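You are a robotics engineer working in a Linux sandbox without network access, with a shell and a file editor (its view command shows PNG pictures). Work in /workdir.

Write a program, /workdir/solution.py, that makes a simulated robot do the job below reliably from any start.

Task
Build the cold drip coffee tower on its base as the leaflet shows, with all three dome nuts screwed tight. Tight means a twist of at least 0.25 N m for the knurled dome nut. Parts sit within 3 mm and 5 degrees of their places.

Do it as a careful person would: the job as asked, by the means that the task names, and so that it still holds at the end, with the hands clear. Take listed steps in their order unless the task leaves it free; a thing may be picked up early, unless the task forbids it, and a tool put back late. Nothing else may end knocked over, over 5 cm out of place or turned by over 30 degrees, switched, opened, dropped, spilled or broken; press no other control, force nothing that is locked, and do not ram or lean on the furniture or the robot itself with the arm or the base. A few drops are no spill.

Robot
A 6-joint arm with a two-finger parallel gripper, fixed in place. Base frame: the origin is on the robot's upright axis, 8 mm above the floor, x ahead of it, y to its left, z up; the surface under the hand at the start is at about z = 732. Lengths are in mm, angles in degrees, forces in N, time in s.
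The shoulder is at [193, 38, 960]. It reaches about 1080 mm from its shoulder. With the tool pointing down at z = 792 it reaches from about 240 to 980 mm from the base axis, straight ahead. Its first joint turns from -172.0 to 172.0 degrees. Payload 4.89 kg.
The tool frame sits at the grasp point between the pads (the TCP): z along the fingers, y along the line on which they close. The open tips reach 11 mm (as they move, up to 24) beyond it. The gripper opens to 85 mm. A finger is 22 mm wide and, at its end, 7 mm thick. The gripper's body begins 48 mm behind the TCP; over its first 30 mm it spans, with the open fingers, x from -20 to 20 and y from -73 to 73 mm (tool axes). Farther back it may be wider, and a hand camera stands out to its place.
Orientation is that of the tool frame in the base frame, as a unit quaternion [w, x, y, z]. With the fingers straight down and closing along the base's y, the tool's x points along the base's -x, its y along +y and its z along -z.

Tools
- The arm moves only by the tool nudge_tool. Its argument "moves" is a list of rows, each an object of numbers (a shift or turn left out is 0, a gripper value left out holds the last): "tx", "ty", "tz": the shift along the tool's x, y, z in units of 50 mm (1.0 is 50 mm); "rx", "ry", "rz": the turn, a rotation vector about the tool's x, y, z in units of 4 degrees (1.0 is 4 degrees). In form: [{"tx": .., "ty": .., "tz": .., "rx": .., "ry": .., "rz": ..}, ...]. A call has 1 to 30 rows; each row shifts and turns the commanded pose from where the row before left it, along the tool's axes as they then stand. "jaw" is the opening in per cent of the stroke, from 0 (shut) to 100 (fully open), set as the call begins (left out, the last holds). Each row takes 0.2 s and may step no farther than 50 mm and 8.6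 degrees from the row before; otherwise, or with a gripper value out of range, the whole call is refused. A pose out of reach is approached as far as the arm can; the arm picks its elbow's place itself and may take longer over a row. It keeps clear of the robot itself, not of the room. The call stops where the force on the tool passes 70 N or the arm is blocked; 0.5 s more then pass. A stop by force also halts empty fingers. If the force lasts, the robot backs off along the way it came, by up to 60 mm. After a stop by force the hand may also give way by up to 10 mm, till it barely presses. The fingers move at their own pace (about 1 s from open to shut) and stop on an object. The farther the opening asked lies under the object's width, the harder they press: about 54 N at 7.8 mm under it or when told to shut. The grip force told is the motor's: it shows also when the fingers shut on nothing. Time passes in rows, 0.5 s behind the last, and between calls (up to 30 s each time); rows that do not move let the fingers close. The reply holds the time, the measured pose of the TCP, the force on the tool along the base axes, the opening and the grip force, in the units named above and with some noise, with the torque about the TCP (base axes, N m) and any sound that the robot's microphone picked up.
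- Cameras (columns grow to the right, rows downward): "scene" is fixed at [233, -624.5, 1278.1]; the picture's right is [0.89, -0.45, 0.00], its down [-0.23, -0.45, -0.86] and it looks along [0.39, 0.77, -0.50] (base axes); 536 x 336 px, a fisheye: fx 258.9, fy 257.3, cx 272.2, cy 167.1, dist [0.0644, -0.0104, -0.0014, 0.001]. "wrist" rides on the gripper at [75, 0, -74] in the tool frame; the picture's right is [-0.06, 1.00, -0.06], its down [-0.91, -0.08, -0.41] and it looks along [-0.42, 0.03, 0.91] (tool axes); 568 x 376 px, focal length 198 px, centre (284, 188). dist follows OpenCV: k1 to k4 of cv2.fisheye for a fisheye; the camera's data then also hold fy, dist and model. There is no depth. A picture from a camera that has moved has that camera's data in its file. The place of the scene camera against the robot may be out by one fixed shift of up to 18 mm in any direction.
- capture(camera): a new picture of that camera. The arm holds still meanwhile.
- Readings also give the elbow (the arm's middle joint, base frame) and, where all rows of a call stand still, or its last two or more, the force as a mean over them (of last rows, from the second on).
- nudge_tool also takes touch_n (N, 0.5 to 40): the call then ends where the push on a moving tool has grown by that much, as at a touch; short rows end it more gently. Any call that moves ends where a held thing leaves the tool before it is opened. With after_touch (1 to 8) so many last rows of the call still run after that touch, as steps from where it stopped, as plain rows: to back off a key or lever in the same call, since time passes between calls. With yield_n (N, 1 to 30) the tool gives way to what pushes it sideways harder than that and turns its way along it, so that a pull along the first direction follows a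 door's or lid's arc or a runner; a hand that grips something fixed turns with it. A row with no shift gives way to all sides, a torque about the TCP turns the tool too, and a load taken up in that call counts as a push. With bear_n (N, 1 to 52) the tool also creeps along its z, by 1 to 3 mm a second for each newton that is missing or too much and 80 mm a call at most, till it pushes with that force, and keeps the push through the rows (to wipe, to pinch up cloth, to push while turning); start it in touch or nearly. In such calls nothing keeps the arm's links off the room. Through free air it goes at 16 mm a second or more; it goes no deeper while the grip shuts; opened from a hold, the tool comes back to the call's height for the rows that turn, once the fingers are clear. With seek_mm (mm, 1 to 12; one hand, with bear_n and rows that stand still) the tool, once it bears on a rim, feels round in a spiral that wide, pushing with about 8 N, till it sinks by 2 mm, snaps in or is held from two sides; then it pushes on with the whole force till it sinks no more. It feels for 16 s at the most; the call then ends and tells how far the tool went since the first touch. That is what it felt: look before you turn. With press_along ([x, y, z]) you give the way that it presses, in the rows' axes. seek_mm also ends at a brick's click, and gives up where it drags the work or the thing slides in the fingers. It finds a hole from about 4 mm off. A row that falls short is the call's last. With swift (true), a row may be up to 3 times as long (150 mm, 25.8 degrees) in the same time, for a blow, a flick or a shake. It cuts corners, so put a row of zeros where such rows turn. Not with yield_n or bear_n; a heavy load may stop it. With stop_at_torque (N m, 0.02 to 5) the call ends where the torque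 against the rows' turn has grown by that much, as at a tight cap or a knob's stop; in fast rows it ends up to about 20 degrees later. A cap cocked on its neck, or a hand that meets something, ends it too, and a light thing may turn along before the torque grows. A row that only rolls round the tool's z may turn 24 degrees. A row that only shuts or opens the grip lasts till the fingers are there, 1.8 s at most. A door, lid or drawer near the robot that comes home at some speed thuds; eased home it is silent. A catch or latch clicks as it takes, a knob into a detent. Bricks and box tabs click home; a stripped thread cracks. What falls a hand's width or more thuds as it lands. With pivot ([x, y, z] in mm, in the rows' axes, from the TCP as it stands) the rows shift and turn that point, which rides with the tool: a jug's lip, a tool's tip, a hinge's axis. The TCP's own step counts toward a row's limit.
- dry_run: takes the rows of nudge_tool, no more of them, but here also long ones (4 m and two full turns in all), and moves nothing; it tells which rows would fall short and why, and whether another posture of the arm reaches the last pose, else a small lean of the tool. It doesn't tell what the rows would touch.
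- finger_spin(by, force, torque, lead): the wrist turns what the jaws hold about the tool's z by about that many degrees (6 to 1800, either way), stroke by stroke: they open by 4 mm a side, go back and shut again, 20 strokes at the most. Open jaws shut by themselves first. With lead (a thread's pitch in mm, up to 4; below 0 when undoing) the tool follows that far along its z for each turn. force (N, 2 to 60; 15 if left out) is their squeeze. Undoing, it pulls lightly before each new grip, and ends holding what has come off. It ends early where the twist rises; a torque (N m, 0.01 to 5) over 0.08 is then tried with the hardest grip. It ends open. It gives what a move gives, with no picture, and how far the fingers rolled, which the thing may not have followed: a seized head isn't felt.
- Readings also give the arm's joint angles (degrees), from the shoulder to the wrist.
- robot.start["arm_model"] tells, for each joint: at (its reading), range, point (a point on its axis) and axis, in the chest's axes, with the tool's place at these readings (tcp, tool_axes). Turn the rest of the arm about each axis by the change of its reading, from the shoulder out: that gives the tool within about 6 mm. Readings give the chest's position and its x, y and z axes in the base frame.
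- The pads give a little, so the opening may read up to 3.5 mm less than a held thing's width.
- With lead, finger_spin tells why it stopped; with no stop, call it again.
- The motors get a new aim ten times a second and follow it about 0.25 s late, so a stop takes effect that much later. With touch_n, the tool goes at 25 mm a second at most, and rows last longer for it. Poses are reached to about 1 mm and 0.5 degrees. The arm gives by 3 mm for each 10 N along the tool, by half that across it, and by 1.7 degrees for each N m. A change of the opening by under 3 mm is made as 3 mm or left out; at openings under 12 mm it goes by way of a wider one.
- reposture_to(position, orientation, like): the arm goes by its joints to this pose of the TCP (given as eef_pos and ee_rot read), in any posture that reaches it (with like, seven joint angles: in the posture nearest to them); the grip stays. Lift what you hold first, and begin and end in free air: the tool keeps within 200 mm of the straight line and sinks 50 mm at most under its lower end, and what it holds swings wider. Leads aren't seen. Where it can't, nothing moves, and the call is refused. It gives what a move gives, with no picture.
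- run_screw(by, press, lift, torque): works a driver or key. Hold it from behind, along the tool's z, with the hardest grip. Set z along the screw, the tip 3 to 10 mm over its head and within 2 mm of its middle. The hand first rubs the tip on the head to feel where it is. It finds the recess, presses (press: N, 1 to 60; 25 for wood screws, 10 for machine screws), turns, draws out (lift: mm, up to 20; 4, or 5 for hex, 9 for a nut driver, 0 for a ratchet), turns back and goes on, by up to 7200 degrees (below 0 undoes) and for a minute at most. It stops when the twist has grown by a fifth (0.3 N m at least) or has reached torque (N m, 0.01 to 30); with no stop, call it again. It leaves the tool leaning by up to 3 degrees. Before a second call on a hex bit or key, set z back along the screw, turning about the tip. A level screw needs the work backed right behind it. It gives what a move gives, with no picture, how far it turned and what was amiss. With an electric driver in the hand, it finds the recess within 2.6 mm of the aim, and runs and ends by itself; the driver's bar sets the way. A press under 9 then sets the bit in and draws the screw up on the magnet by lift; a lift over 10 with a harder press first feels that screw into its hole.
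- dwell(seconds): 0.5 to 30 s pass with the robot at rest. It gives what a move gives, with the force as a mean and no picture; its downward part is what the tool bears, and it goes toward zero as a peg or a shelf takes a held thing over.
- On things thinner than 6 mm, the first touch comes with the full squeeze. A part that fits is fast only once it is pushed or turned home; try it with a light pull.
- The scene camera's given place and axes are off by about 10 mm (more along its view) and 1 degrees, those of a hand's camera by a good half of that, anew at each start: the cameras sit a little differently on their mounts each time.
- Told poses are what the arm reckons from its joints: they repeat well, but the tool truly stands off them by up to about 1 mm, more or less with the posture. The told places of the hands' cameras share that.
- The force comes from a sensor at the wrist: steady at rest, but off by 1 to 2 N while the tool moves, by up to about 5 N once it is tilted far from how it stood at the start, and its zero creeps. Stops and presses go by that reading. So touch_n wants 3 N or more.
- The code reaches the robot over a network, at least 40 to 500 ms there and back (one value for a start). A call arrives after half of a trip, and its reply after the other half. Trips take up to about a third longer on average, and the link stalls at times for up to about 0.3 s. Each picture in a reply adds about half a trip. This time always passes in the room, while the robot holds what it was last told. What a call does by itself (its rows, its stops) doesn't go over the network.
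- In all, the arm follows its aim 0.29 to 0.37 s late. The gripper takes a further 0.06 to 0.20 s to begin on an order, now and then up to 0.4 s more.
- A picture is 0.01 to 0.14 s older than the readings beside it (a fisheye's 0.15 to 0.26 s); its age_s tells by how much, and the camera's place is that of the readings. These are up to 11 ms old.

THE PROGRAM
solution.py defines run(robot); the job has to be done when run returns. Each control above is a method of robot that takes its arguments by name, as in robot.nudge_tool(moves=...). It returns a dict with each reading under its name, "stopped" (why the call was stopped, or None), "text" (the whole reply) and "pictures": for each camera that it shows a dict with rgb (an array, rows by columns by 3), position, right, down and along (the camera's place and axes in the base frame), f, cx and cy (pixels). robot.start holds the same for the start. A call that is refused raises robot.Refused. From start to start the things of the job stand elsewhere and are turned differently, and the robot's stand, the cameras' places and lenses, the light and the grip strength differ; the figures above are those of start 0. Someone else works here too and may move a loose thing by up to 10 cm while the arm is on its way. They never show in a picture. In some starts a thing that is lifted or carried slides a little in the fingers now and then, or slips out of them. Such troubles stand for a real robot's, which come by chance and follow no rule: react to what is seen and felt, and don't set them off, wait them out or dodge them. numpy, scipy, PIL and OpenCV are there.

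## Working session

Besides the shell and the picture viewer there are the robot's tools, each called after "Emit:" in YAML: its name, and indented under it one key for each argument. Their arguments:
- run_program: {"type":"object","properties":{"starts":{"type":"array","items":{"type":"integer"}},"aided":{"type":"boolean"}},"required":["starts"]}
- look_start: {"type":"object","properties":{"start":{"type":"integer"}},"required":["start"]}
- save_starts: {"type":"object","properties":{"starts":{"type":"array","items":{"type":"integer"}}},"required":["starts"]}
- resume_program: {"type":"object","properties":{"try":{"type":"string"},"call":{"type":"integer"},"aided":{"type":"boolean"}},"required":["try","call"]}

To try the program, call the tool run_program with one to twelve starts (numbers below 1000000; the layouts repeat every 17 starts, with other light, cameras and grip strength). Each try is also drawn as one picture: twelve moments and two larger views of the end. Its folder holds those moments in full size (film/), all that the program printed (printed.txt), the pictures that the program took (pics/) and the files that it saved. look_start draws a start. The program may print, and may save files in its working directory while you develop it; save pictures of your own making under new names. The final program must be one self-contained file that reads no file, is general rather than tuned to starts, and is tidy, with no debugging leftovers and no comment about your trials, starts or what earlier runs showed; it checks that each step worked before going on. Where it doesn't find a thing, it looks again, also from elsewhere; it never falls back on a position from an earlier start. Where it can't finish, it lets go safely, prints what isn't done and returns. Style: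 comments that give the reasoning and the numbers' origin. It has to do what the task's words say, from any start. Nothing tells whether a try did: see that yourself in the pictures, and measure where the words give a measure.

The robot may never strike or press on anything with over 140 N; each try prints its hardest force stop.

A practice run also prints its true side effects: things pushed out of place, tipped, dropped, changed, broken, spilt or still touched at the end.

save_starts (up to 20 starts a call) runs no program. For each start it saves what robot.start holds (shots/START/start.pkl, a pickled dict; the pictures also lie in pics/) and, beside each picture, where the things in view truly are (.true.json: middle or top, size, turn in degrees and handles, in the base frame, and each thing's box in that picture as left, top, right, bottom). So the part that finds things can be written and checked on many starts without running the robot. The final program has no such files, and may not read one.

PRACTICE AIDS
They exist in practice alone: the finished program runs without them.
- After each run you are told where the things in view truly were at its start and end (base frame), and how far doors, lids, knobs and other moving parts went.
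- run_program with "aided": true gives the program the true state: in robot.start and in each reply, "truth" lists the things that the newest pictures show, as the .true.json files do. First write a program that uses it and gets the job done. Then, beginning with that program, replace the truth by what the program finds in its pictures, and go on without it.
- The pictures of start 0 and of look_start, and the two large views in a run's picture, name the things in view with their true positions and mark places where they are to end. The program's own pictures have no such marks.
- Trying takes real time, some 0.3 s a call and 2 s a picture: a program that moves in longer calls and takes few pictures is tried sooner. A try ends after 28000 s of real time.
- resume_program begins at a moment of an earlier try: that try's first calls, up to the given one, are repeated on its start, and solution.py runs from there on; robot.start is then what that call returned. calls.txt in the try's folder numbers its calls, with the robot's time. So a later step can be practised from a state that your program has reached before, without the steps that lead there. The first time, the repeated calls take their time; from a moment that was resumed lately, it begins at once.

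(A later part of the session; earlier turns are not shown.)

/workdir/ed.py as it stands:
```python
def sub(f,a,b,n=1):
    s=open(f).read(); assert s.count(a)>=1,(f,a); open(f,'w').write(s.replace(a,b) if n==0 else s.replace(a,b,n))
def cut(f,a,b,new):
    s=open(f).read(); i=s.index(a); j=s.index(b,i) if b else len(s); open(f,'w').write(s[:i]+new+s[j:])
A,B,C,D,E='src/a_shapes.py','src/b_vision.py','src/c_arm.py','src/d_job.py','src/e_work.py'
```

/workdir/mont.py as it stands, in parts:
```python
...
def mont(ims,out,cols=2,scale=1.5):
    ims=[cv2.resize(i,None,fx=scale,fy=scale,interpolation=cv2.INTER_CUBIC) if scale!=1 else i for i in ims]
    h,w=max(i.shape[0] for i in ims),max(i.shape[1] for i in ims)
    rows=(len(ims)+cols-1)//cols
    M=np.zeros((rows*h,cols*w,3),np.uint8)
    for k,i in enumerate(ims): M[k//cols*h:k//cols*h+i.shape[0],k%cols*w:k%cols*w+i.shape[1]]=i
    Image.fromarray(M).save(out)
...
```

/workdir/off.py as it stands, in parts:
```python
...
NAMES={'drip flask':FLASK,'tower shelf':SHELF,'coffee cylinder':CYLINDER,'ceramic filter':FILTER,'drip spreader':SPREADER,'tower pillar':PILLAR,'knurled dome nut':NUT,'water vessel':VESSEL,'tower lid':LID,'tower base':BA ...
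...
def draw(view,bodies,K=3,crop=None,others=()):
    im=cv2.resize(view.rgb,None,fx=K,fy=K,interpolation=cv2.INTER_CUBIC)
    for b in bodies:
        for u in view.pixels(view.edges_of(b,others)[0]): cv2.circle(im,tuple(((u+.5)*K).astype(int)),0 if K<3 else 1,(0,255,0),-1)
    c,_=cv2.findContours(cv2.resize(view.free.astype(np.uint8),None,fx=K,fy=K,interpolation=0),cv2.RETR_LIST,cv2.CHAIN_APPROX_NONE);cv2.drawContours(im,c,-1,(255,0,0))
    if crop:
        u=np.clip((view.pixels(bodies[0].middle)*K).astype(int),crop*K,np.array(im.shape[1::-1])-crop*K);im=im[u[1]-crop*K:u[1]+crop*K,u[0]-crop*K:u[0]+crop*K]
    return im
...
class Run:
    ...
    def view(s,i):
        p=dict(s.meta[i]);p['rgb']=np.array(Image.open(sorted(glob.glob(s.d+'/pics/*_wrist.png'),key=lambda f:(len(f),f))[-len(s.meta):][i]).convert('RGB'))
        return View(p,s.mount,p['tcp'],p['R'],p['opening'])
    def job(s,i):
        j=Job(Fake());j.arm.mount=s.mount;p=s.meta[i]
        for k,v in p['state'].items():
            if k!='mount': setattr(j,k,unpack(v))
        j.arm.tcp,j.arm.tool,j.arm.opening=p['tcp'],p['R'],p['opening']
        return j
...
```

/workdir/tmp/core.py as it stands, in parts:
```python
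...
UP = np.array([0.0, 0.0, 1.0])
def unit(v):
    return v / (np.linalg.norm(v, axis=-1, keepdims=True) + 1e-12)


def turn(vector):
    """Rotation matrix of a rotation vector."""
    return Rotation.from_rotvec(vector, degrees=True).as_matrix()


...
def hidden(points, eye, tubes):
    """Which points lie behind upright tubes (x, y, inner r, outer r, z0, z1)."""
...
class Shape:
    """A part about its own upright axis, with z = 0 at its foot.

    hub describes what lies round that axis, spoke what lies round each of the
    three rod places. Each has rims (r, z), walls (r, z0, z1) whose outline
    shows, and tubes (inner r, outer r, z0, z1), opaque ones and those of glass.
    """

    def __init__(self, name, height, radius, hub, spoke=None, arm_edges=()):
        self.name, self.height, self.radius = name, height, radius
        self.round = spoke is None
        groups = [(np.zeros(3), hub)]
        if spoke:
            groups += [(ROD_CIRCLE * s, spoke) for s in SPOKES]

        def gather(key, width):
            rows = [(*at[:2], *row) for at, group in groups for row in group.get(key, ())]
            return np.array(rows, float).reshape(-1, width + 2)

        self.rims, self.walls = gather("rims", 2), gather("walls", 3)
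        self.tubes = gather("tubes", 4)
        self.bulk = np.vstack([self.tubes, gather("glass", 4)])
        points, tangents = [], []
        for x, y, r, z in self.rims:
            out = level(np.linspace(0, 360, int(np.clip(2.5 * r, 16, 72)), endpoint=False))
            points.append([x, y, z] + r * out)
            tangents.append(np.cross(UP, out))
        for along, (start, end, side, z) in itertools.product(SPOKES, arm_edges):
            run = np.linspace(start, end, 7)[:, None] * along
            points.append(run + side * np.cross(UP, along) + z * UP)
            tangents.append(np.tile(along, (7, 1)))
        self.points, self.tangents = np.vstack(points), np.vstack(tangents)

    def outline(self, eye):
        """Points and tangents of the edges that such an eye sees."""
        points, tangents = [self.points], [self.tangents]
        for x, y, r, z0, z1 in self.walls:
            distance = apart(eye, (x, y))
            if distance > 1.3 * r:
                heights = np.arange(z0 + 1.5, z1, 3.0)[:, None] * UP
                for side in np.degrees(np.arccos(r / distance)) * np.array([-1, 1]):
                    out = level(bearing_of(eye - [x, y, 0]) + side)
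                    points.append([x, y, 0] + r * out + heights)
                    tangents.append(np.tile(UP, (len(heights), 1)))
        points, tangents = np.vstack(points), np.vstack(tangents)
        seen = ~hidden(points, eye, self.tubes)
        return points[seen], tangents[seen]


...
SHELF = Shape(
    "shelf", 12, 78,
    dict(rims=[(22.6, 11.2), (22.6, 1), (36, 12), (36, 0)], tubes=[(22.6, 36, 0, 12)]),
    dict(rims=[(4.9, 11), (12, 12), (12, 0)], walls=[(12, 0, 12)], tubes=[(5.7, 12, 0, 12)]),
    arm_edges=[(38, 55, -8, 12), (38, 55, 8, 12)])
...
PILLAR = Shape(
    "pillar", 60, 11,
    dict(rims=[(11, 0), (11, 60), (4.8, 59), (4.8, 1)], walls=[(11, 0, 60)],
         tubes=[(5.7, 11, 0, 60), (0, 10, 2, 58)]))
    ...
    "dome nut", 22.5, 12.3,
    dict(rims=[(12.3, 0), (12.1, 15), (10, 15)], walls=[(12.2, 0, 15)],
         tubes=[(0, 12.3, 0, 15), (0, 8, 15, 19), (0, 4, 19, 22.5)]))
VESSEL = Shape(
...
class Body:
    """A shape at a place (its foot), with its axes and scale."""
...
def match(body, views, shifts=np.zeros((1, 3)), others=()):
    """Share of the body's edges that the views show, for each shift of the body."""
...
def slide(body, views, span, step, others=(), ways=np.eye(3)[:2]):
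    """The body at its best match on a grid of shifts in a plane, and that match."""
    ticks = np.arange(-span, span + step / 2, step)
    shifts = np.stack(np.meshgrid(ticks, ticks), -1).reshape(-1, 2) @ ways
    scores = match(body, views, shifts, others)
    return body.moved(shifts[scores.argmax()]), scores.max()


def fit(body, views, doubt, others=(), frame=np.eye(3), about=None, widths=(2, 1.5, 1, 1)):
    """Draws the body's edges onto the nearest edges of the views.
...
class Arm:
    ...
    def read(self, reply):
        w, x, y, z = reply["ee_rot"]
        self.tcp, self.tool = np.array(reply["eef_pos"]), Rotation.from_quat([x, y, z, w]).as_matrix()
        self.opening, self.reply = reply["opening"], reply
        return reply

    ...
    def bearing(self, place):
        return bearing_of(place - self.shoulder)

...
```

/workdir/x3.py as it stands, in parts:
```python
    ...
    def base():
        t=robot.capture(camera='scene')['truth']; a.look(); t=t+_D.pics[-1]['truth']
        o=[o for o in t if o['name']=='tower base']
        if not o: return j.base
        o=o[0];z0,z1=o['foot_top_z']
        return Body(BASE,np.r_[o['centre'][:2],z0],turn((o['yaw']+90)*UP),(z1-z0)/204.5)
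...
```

View /workdir/tmp/a.png

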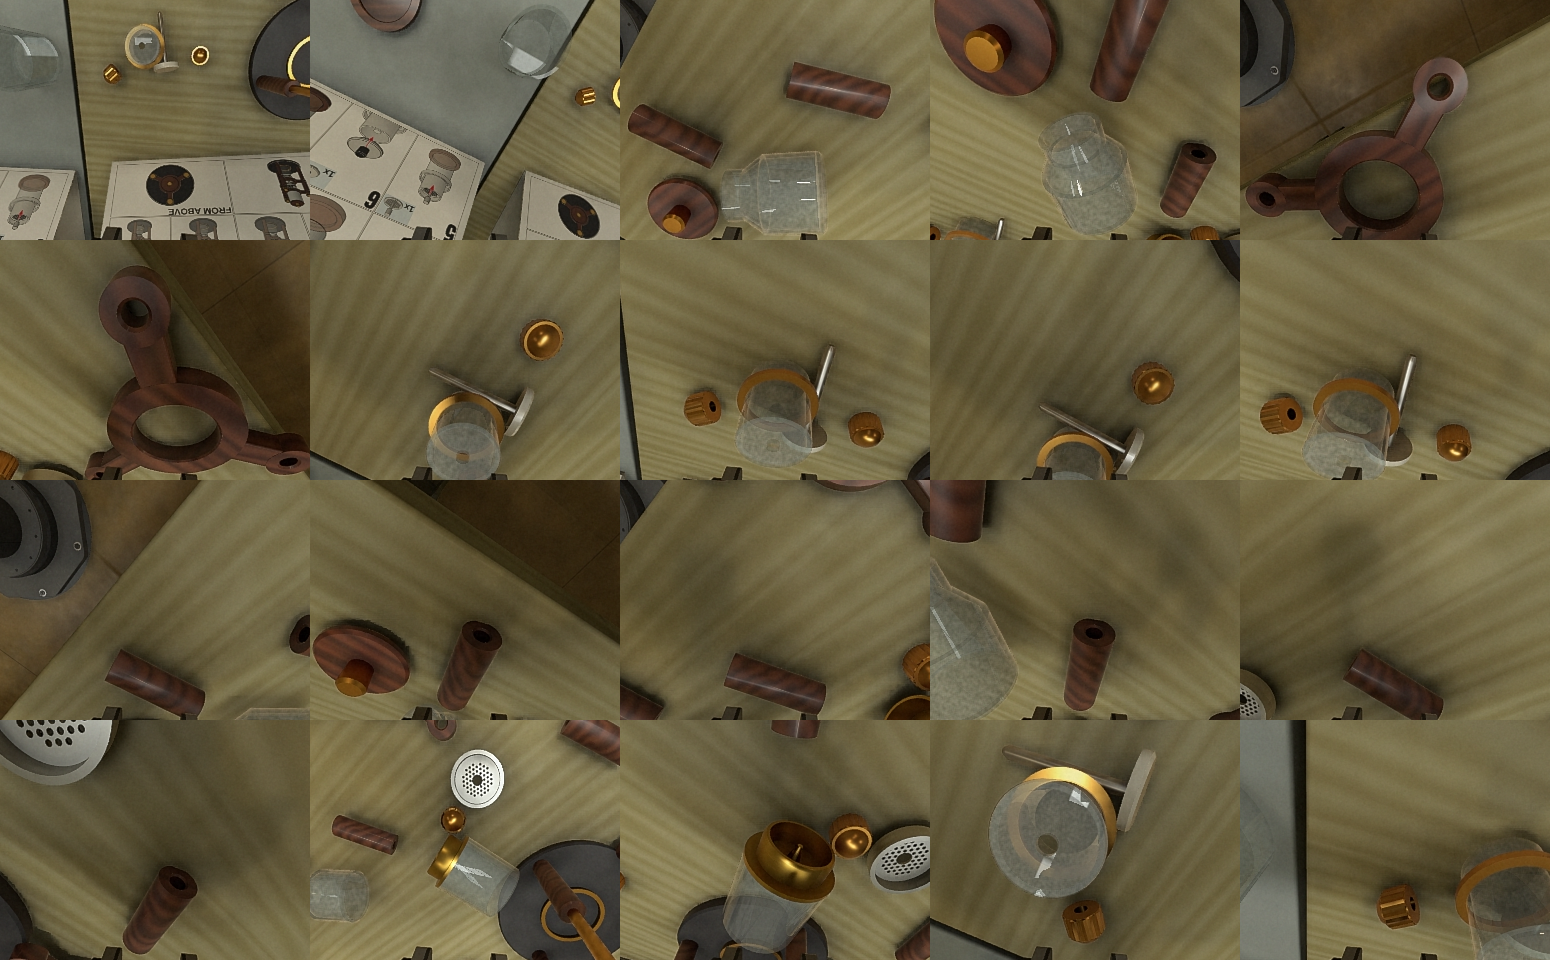

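```bash
cd /workdir && python3 - <<'E'
from ed import *
sub(A,'''    three rod places. Each has rims (r, z), walls (r, z0, z1) whose outline
    shows, and tubes (inner r, outer r, z0, z1), opaque ones and those of glass.''','''    three rod places. Each has rims (r, z); walls (r, z0, z1) and balls (r, z)
    whose outline shows; and tubes (inner r, outer r, z0, z1), opaque or of glass.''')
sub(A,'''        self.tubes = gather("tubes", 4)
''','''        self.balls, self.tubes = gather("balls", 2), gather("tubes", 4)
''')
sub(A,'''        points, tangents = np.vstack(points), np.vstack(tangents)
        seen = ~hidden(points, eye, self.tubes)''','''        for x, y, r, z in self.balls:
            sight = unit(eye - [x, y, z])
            out = turn(np.arange(0, 360, 10.0)[:, None] * sight) @ unit(np.cross(sight, UP))
            points.append([x, y, z] + r * out)
            tangents.append(np.cross(sight, out))
        points, tangents = np.vstack(points), np.vstack(tangents)
        seen = ~hidden(points, eye, self.tubes)''')
sub(A,'''walls=[(12.2, 0, 15)],
         tubes=[(0, 12.3, 0, 15), (0, 8, 15, 19), (0, 4, 19, 22.5)]))''','''walls=[(12.2, 0, 15)], balls=[(10.4, 12.1)],
         tubes=[(0, 12.3, 0, 15), (0, 7.5, 15, 19), (0, 1, 19, 22.5)]))''')
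sub(A,"dict(rims=[(12.3, 0), (12.1, 15), (10, 15)], walls=[(12.2, 0, 15)], balls=[(10.4, 12.1)],\n        ","dict(rims=[(4.2, 0), (12.3, 0), (12.1, 15), (10, 15)], walls=[(12.2, 0, 15)],\n         balls=[(10.4, 12.1)],")
s=open(A).read()
s+='''

def resting(shape, place, scale, lean=0, bearing=0):
    """A body on the bench with its middle over place, its top leaning towards a bearing."""
    axes = turn(bearing * UP) @ turn([0, lean, 0])
    lowest = (shape.bulk[:, 4:] * axes[2, 2] + shape.bulk[:, 3:4] * axes[2, 0]).min()
    foot = -axes[:, 2] * [1, 1, 0] * shape.height / 2 - lowest * UP
    return Body(shape, place + scale * foot, axes, scale)
'''
open(A,'w').write(s)
E
cat > t11.py <<'E'
from off import *
import re,ast
ims=[]
for name in ('027_start27','027_start24'):
    r=Run(name);j=r.job(len(r.meta)-1)
    for l in open(r.d+'/log.txt'):
        m=re.match(r'\[c\d+ p(\d+) t\d+\] CLOSE (.*)',l)
        if not m: continue
        i=int(m[1]);o=ast.literal_eval(m[2]);sh=NAMES[o['name']]
        if sh in (SHELF,PILLAR) and len(ims)>0 and i!=106: continue
        V=[r.view(i-1),r.view(i)]
        c=np.r_[o['centre'][:2],j.base.place[2]]
        T=[slide(resting(sh,c,j.base.scale,o['tilt'],d),V,3,1) for d in range(0,360,5)]
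        k=int(np.argmax([t[1] for t in T]));b=fit(T[k][0],V,(2,2,.5,0,0,3,0))
        up=slide(resting(sh,c,j.base.scale),V,8,1)[1]
        print(name,i,sh.name,'dir',k*5,'m %.2f'%match(b,V)[0],'flipped %.2f'%max(T[(k+36+q)%72][1] for q in (-1,0,1)),'upright %.2f'%up,b.middle-o['centre'])
        ims+=[draw(v,[b],3,55) for v in V]
mont(ims[:20],'tmp/a.png',5,1)
E
python3 t11.py
```

```text
027_start27 98 flask dir 195 m 0.28 flipped 0.10 upright 0.11 [-0.37 -0.54  0.41]
027_start27 102 coffee cylinder dir 170 m 0.48 flipped 0.45 upright 0.24 [-0.23 -0.53 -0.19]
027_start27 104 ceramic filter dir 160 m 0.54 flipped 0.24 upright 0.14 [-0.63 -1.31  0.12]
027_start27 106 pillar dir 165 m 0.75 flipped 0.63 upright 0.20 [ 0.29 -0.31 -0.14]
027_start27 112 water vessel dir 345 m 0.49 flipped 0.22 upright 0.20 [-0.37 -0.06 -0.3 ]
027_start27 114 dome nut dir 280 m 0.70 flipped 0.23 upright 0.39 [ 0.06 -0.47  0.57]
027_start24 92 flask dir 50 m 0.25 flipped 0.16 upright 0.14 [-0.04  0.47  0.78]
027_start24 94 ceramic filter dir 265 m 0.49 flipped 0.21 upright 0.12 [ 0.25 -0.49 -0.25]
```

View /workdir/tmp/a.png

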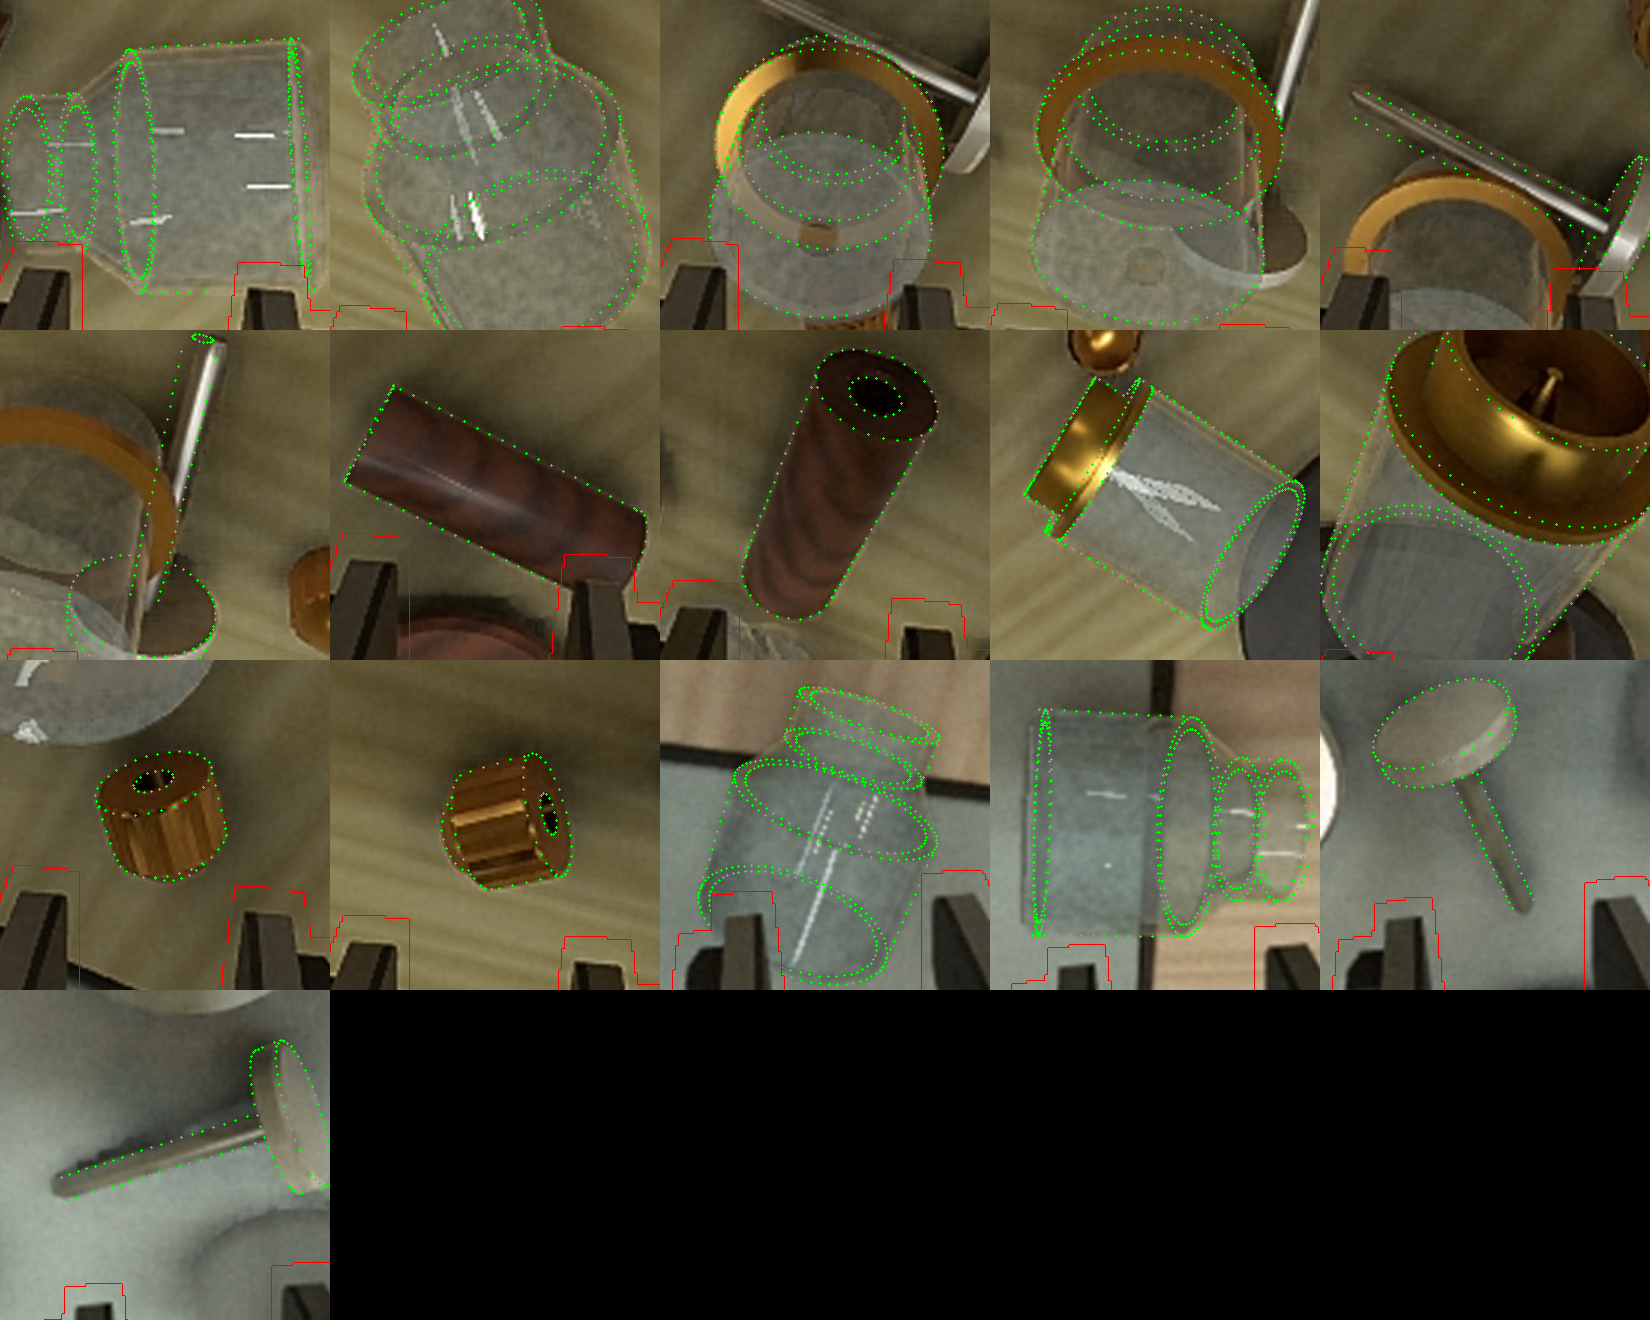

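```bash
cd /workdir && wc -l src/*.py && cat src/a_shapes.py
```

```text
  227 src/a_shapes.py
  346 src/b_vision.py
  186 src/c_arm.py
  421 src/d_job.py
  349 src/e_work.py
   98 src/z_dev.py
 1627 total
"""Builds the cold drip coffee tower in the order of its leaflet.

Everything is found with the wrist camera, whose mount is first calibrated from
the pictures themselves. The kit's parts are turned shapes of known proportions,
so their rims and outlines are fitted to the edges in the pictures: on the bench,
in the fingers and on the tower. Lengths are in mm, angles in degrees.
"""
import functools
import itertools

import cv2
import numpy as np
from scipy.optimize import least_squares
from scipy.spatial.transform import Rotation

UP = np.array([0.0, 0.0, 1.0])


def unit(v):
    return v / (np.linalg.norm(v, axis=-1, keepdims=True) + 1e-12)


def turn(vector):
    """Rotation matrix of a rotation vector."""
    return Rotation.from_rotvec(vector, degrees=True).as_matrix()


def turn_vector(matrix):
    return Rotation.from_matrix(matrix).as_rotvec(degrees=True)


def level(bearing):
    """Level unit vector(s) at a bearing from the x axis."""
    a = np.radians(bearing)
    return np.stack([np.cos(a), np.sin(a), 0 * a], -1)


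def bearing_of(v):
    return np.degrees(np.arctan2(v[1], v[0]))


def wrap(angle, period=360):
    return (angle + period / 2) % period - period / 2


def apart(a, b):
    """Distance as seen from above."""
    return float(np.hypot(a[0] - b[0], a[1] - b[1]))


# --------------------------------------------------------------------------
# The kit. Sizes are triangulated from close pictures and hold for a base plate
# 160 mm across; the whole kit is scaled by what the plate measures.
# --------------------------------------------------------------------------

ROD_CIRCLE = 66.0
ROD_TOP = 203.5
SPOKES = level(np.array([0.0, 120.0, 240.0]))


def hidden(points, eye, tubes):
    """Which points lie behind upright tubes (x, y, inner r, outer r, z0, z1)."""
    way = unit(eye - points)
    start = (points + 0.7 * way)[:, None]
    x, y, inner, outer, z0, z1 = tubes.T
    rise = np.where(np.abs(way[:, 2:]) < 1e-6, 1e-6, way[:, 2:])
    ta, tb = (z0 + 0.2 - start[..., 2]) / rise, (z1 - 0.2 - start[..., 2]) / rise
    t0, t1 = np.maximum(np.minimum(ta, tb), 0), np.maximum(ta, tb)
    t1 = np.minimum(t1, np.linalg.norm(eye - points, axis=1)[:, None])
    dx, dy = start[..., 0] - x, start[..., 1] - y
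    wx, wy = way[:, :1], way[:, 1:2]
    nearest = np.clip(-(dx * wx + dy * wy) / (wx ** 2 + wy ** 2 + 1e-12), t0, t1)
    r0, r1, least = (np.hypot(dx + t * wx, dy + t * wy) for t in (t0, t1, nearest))
    return ((t1 > t0) & (least < outer - 0.2) & (np.maximum(r0, r1) > inner + 0.2)).any(1)


class Shape:
    """A part about its own upright axis, with z = 0 at its foot.

    hub describes what lies round that axis, spoke what lies round each of the
    three rod places. Each has rims (r, z); walls (r, z0, z1) and balls (r, z)
    whose outline shows; and tubes (inner r, outer r, z0, z1), opaque or of glass.
    """

    def __init__(self, name, height, radius, hub, spoke=None, arm_edges=()):
        self.name, self.height, self.radius = name, height, radius
        self.round = spoke is None
        groups = [(np.zeros(3), hub)]
        if spoke:
            groups += [(ROD_CIRCLE * s, spoke) for s in SPOKES]

        def gather(key, width):
            rows = [(*at[:2], *row) for at, group in groups for row in group.get(key, ())]
            return np.array(rows, float).reshape(-1, width + 2)

        self.rims, self.walls = gather("rims", 2), gather("walls", 3)
        self.balls, self.tubes = gather("balls", 2), gather("tubes", 4)
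        self.bulk = np.vstack([self.tubes, gather("glass", 4)])
        points, tangents = [], []
        for x, y, r, z in self.rims:
            out = level(np.linspace(0, 360, int(np.clip(2.5 * r, 16, 72)), endpoint=False))
            points.append([x, y, z] + r * out)
            tangents.append(np.cross(UP, out))
        for along, (start, end, side, z) in itertools.product(SPOKES, arm_edges):
            run = np.linspace(start, end, 7)[:, None] * along
            points.append(run + side * np.cross(UP, along) + z * UP)
            tangents.append(np.tile(along, (7, 1)))
        self.points, self.tangents = np.vstack(points), np.vstack(tangents)

    def outline(self, eye):
        """Points and tangents of the edges that such an eye sees."""
        points, tangents = [self.points], [self.tangents]
        for x, y, r, z0, z1 in self.walls:
            distance = apart(eye, (x, y))
            if distance > 1.3 * r:
                heights = np.arange(z0 + 1.5, z1, 3.0)[:, None] * UP
                for side in np.degrees(np.arccos(r / distance)) * np.array([-1, 1]):
                    out = level(bearing_of(eye - [x, y, 0]) + side)
                    points.append([x, y, 0] + r * out + heights)
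                    tangents.append(np.tile(UP, (len(heights), 1)))
        for x, y, r, z in self.balls:
            sight = unit(eye - [x, y, z])
            out = turn(np.arange(0, 360, 10.0)[:, None] * sight) @ unit(np.cross(sight, UP))
            points.append([x, y, z] + r * out)
            tangents.append(np.cross(sight, out))
        points, tangents = np.vstack(points), np.vstack(tangents)
        seen = ~hidden(points, eye, self.tubes)
        return points[seen], tangents[seen]


BASE = Shape(
    "base", ROD_TOP, 80,
    dict(rims=[(80, 0), (80, 10.5), (29, 20), (33, 20)],
         tubes=[(0, 80, 0, 12), (29, 33, 12, 20)]),
    dict(rims=[(8.9, 105), (2.7, ROD_TOP)], walls=[(9, 12, 105), (4, 105, 202)],
         tubes=[(0, 9, 12, 105), (0, 4, 105, ROD_TOP)]))
FLASK = Shape(
    "flask", 66, 28,
    dict(rims=[(28, 3), (25, 3), (28, 40), (25, 40), (18.5, 54), (15.5, 54), (18.5, 66),
               (15.5, 66)],
         walls=[(28, 0, 40), (18.5, 54, 66)], glass=[(25, 28, 0, 46), (15.5, 18.5, 46, 66)]))
SHELF = Shape(
    "shelf", 12, 78,
    dict(rims=[(22.6, 11.2), (22.6, 1), (36, 12), (36, 0)], tubes=[(22.6, 36, 0, 12)]),
    dict(rims=[(4.9, 11), (12, 12), (12, 0)], walls=[(12, 0, 12)], tubes=[(5.7, 12, 0, 12)]),
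    arm_edges=[(38, 55, -8, 12), (38, 55, 8, 12)])
CYLINDER = Shape(
    "coffee cylinder", 56, 27,
    dict(rims=[(22, 3), (27, 33), (27, 38), (21.9, 38), (22, 56), (19, 56)],
         walls=[(22, 0, 33), (22, 38, 56)], tubes=[(22, 27, 33, 38)], glass=[(19, 22, 0, 56)]))
FILTER = Shape(
    "ceramic filter", 74, 18,
    dict(rims=[(18, 0), (18, 6), (2, 74)], walls=[(18, 0, 6), (3.5, 6, 71)],
         tubes=[(0, 18, 0, 6), (0, 3.5, 6, 74)]))
SPREADER = Shape(
    "drip spreader", 18, 23.5,
    dict(rims=[(23.4, 6), (23.4, 18), (20.4, 18), (20.4, 9), (4.2, 9)], walls=[(23.4, 6, 18)],
         tubes=[(15, 18.4, 0, 6), (4.2, 23.4, 6, 9), (20.4, 23.4, 9, 18)]))
PILLAR = Shape(
    "pillar", 60, 11,
    dict(rims=[(11, 0), (11, 60), (4.8, 59), (4.8, 1)], walls=[(11, 0, 60)],
         tubes=[(5.7, 11, 0, 60), (0, 10, 2, 58)]))
NUT = Shape(
    "dome nut", 22.5, 12.3,
    dict(rims=[(4.2, 0), (12.3, 0), (12.1, 15), (10, 15)], walls=[(12.2, 0, 15)],
         balls=[(10.4, 12.1)], tubes=[(0, 12.3, 0, 15), (0, 7.5, 15, 19), (0, 1, 19, 22.5)]))
VESSEL = Shape(
    "water vessel", 75, 29,
    dict(rims=[(22, 0), (29, 12), (29, 17), (26, 17), (29, 75), (26, 75)],
         walls=[(22, 0, 12), (29, 12, 75)],
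         tubes=[(0, 22, 0, 12), (0, 29, 12, 17)], glass=[(26, 29, 17, 75)]))
LID = Shape(
    "lid", 28, 30,
    dict(rims=[(30, 6), (30, 9), (28.2, 11.3), (7.7, 11.3), (9, 26), (7, 28)],
         walls=[(8.4, 15, 22)], tubes=[(0, 25.4, 0, 6), (0, 30, 6, 9), (0, 28, 9, 11.3),
                                       (0, 7.7, 11.3, 28)]))

LEAFLET_ORDER = [FLASK, SHELF, CYLINDER, FILTER, SPREADER, PILLAR, PILLAR, PILLAR, SHELF,
                 NUT, NUT, NUT, VESSEL, LID]


class Body:
    """A shape at a place (its foot), with its axes and scale."""

    def __init__(self, shape, place, axes, scale):
        self.shape, self.scale = shape, scale
        self.place, self.axes = np.array(place, float), np.array(axes, float)

    def outward(self, points):
        return self.place + self.scale * np.asarray(points, float) @ self.axes.T

    def inward(self, points):
        return (points - self.place) @ self.axes / self.scale

    @property
    def middle(self):
        return self.outward(UP * self.shape.height / 2)

    @property
    def top(self):
        return self.posts()[:, 3].max()

    @property
    def lean(self):
        return np.degrees(np.arccos(np.clip(self.axes[2, 2], -1, 1)))

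    def moved(self, shift=(0, 0, 0), by=(0, 0, 0), grow=0.0, about=None):
        about, rotation = self.place if about is None else about, turn(by)
        return Body(self.shape, about + rotation @ (self.place - about) + shift,
                    rotation @ self.axes, self.scale + grow)

    def posts(self):
        """Upright cylinders (x, y, radius, top) that cover the body."""
        rows, slant = [], np.sin(np.radians(self.lean))
        for x, y, _, r, z0, z1 in self.shape.bulk:
            for z in np.linspace(z1, z0, (self.lean > 5) + 1 + int((z1 - z0) * slant / 8)):
                at = self.outward([x, y, z])
                rows.append((at[0], at[1], r * self.scale, at[2] + r * self.scale * slant))
        return np.array(rows)


def resting(shape, place, scale, lean=0, bearing=0):
    """A body on the bench with its middle over place, its top leaning towards a bearing."""
    axes = turn(bearing * UP) @ turn([0, lean, 0])
    lowest = (shape.bulk[:, 4:] * axes[2, 2] + shape.bulk[:, 3:4] * axes[2, 0]).min()
    foot = -axes[:, 2] * [1, 1, 0] * shape.height / 2 - lowest * UP
    return Body(shape, place + scale * foot, axes, scale)
```

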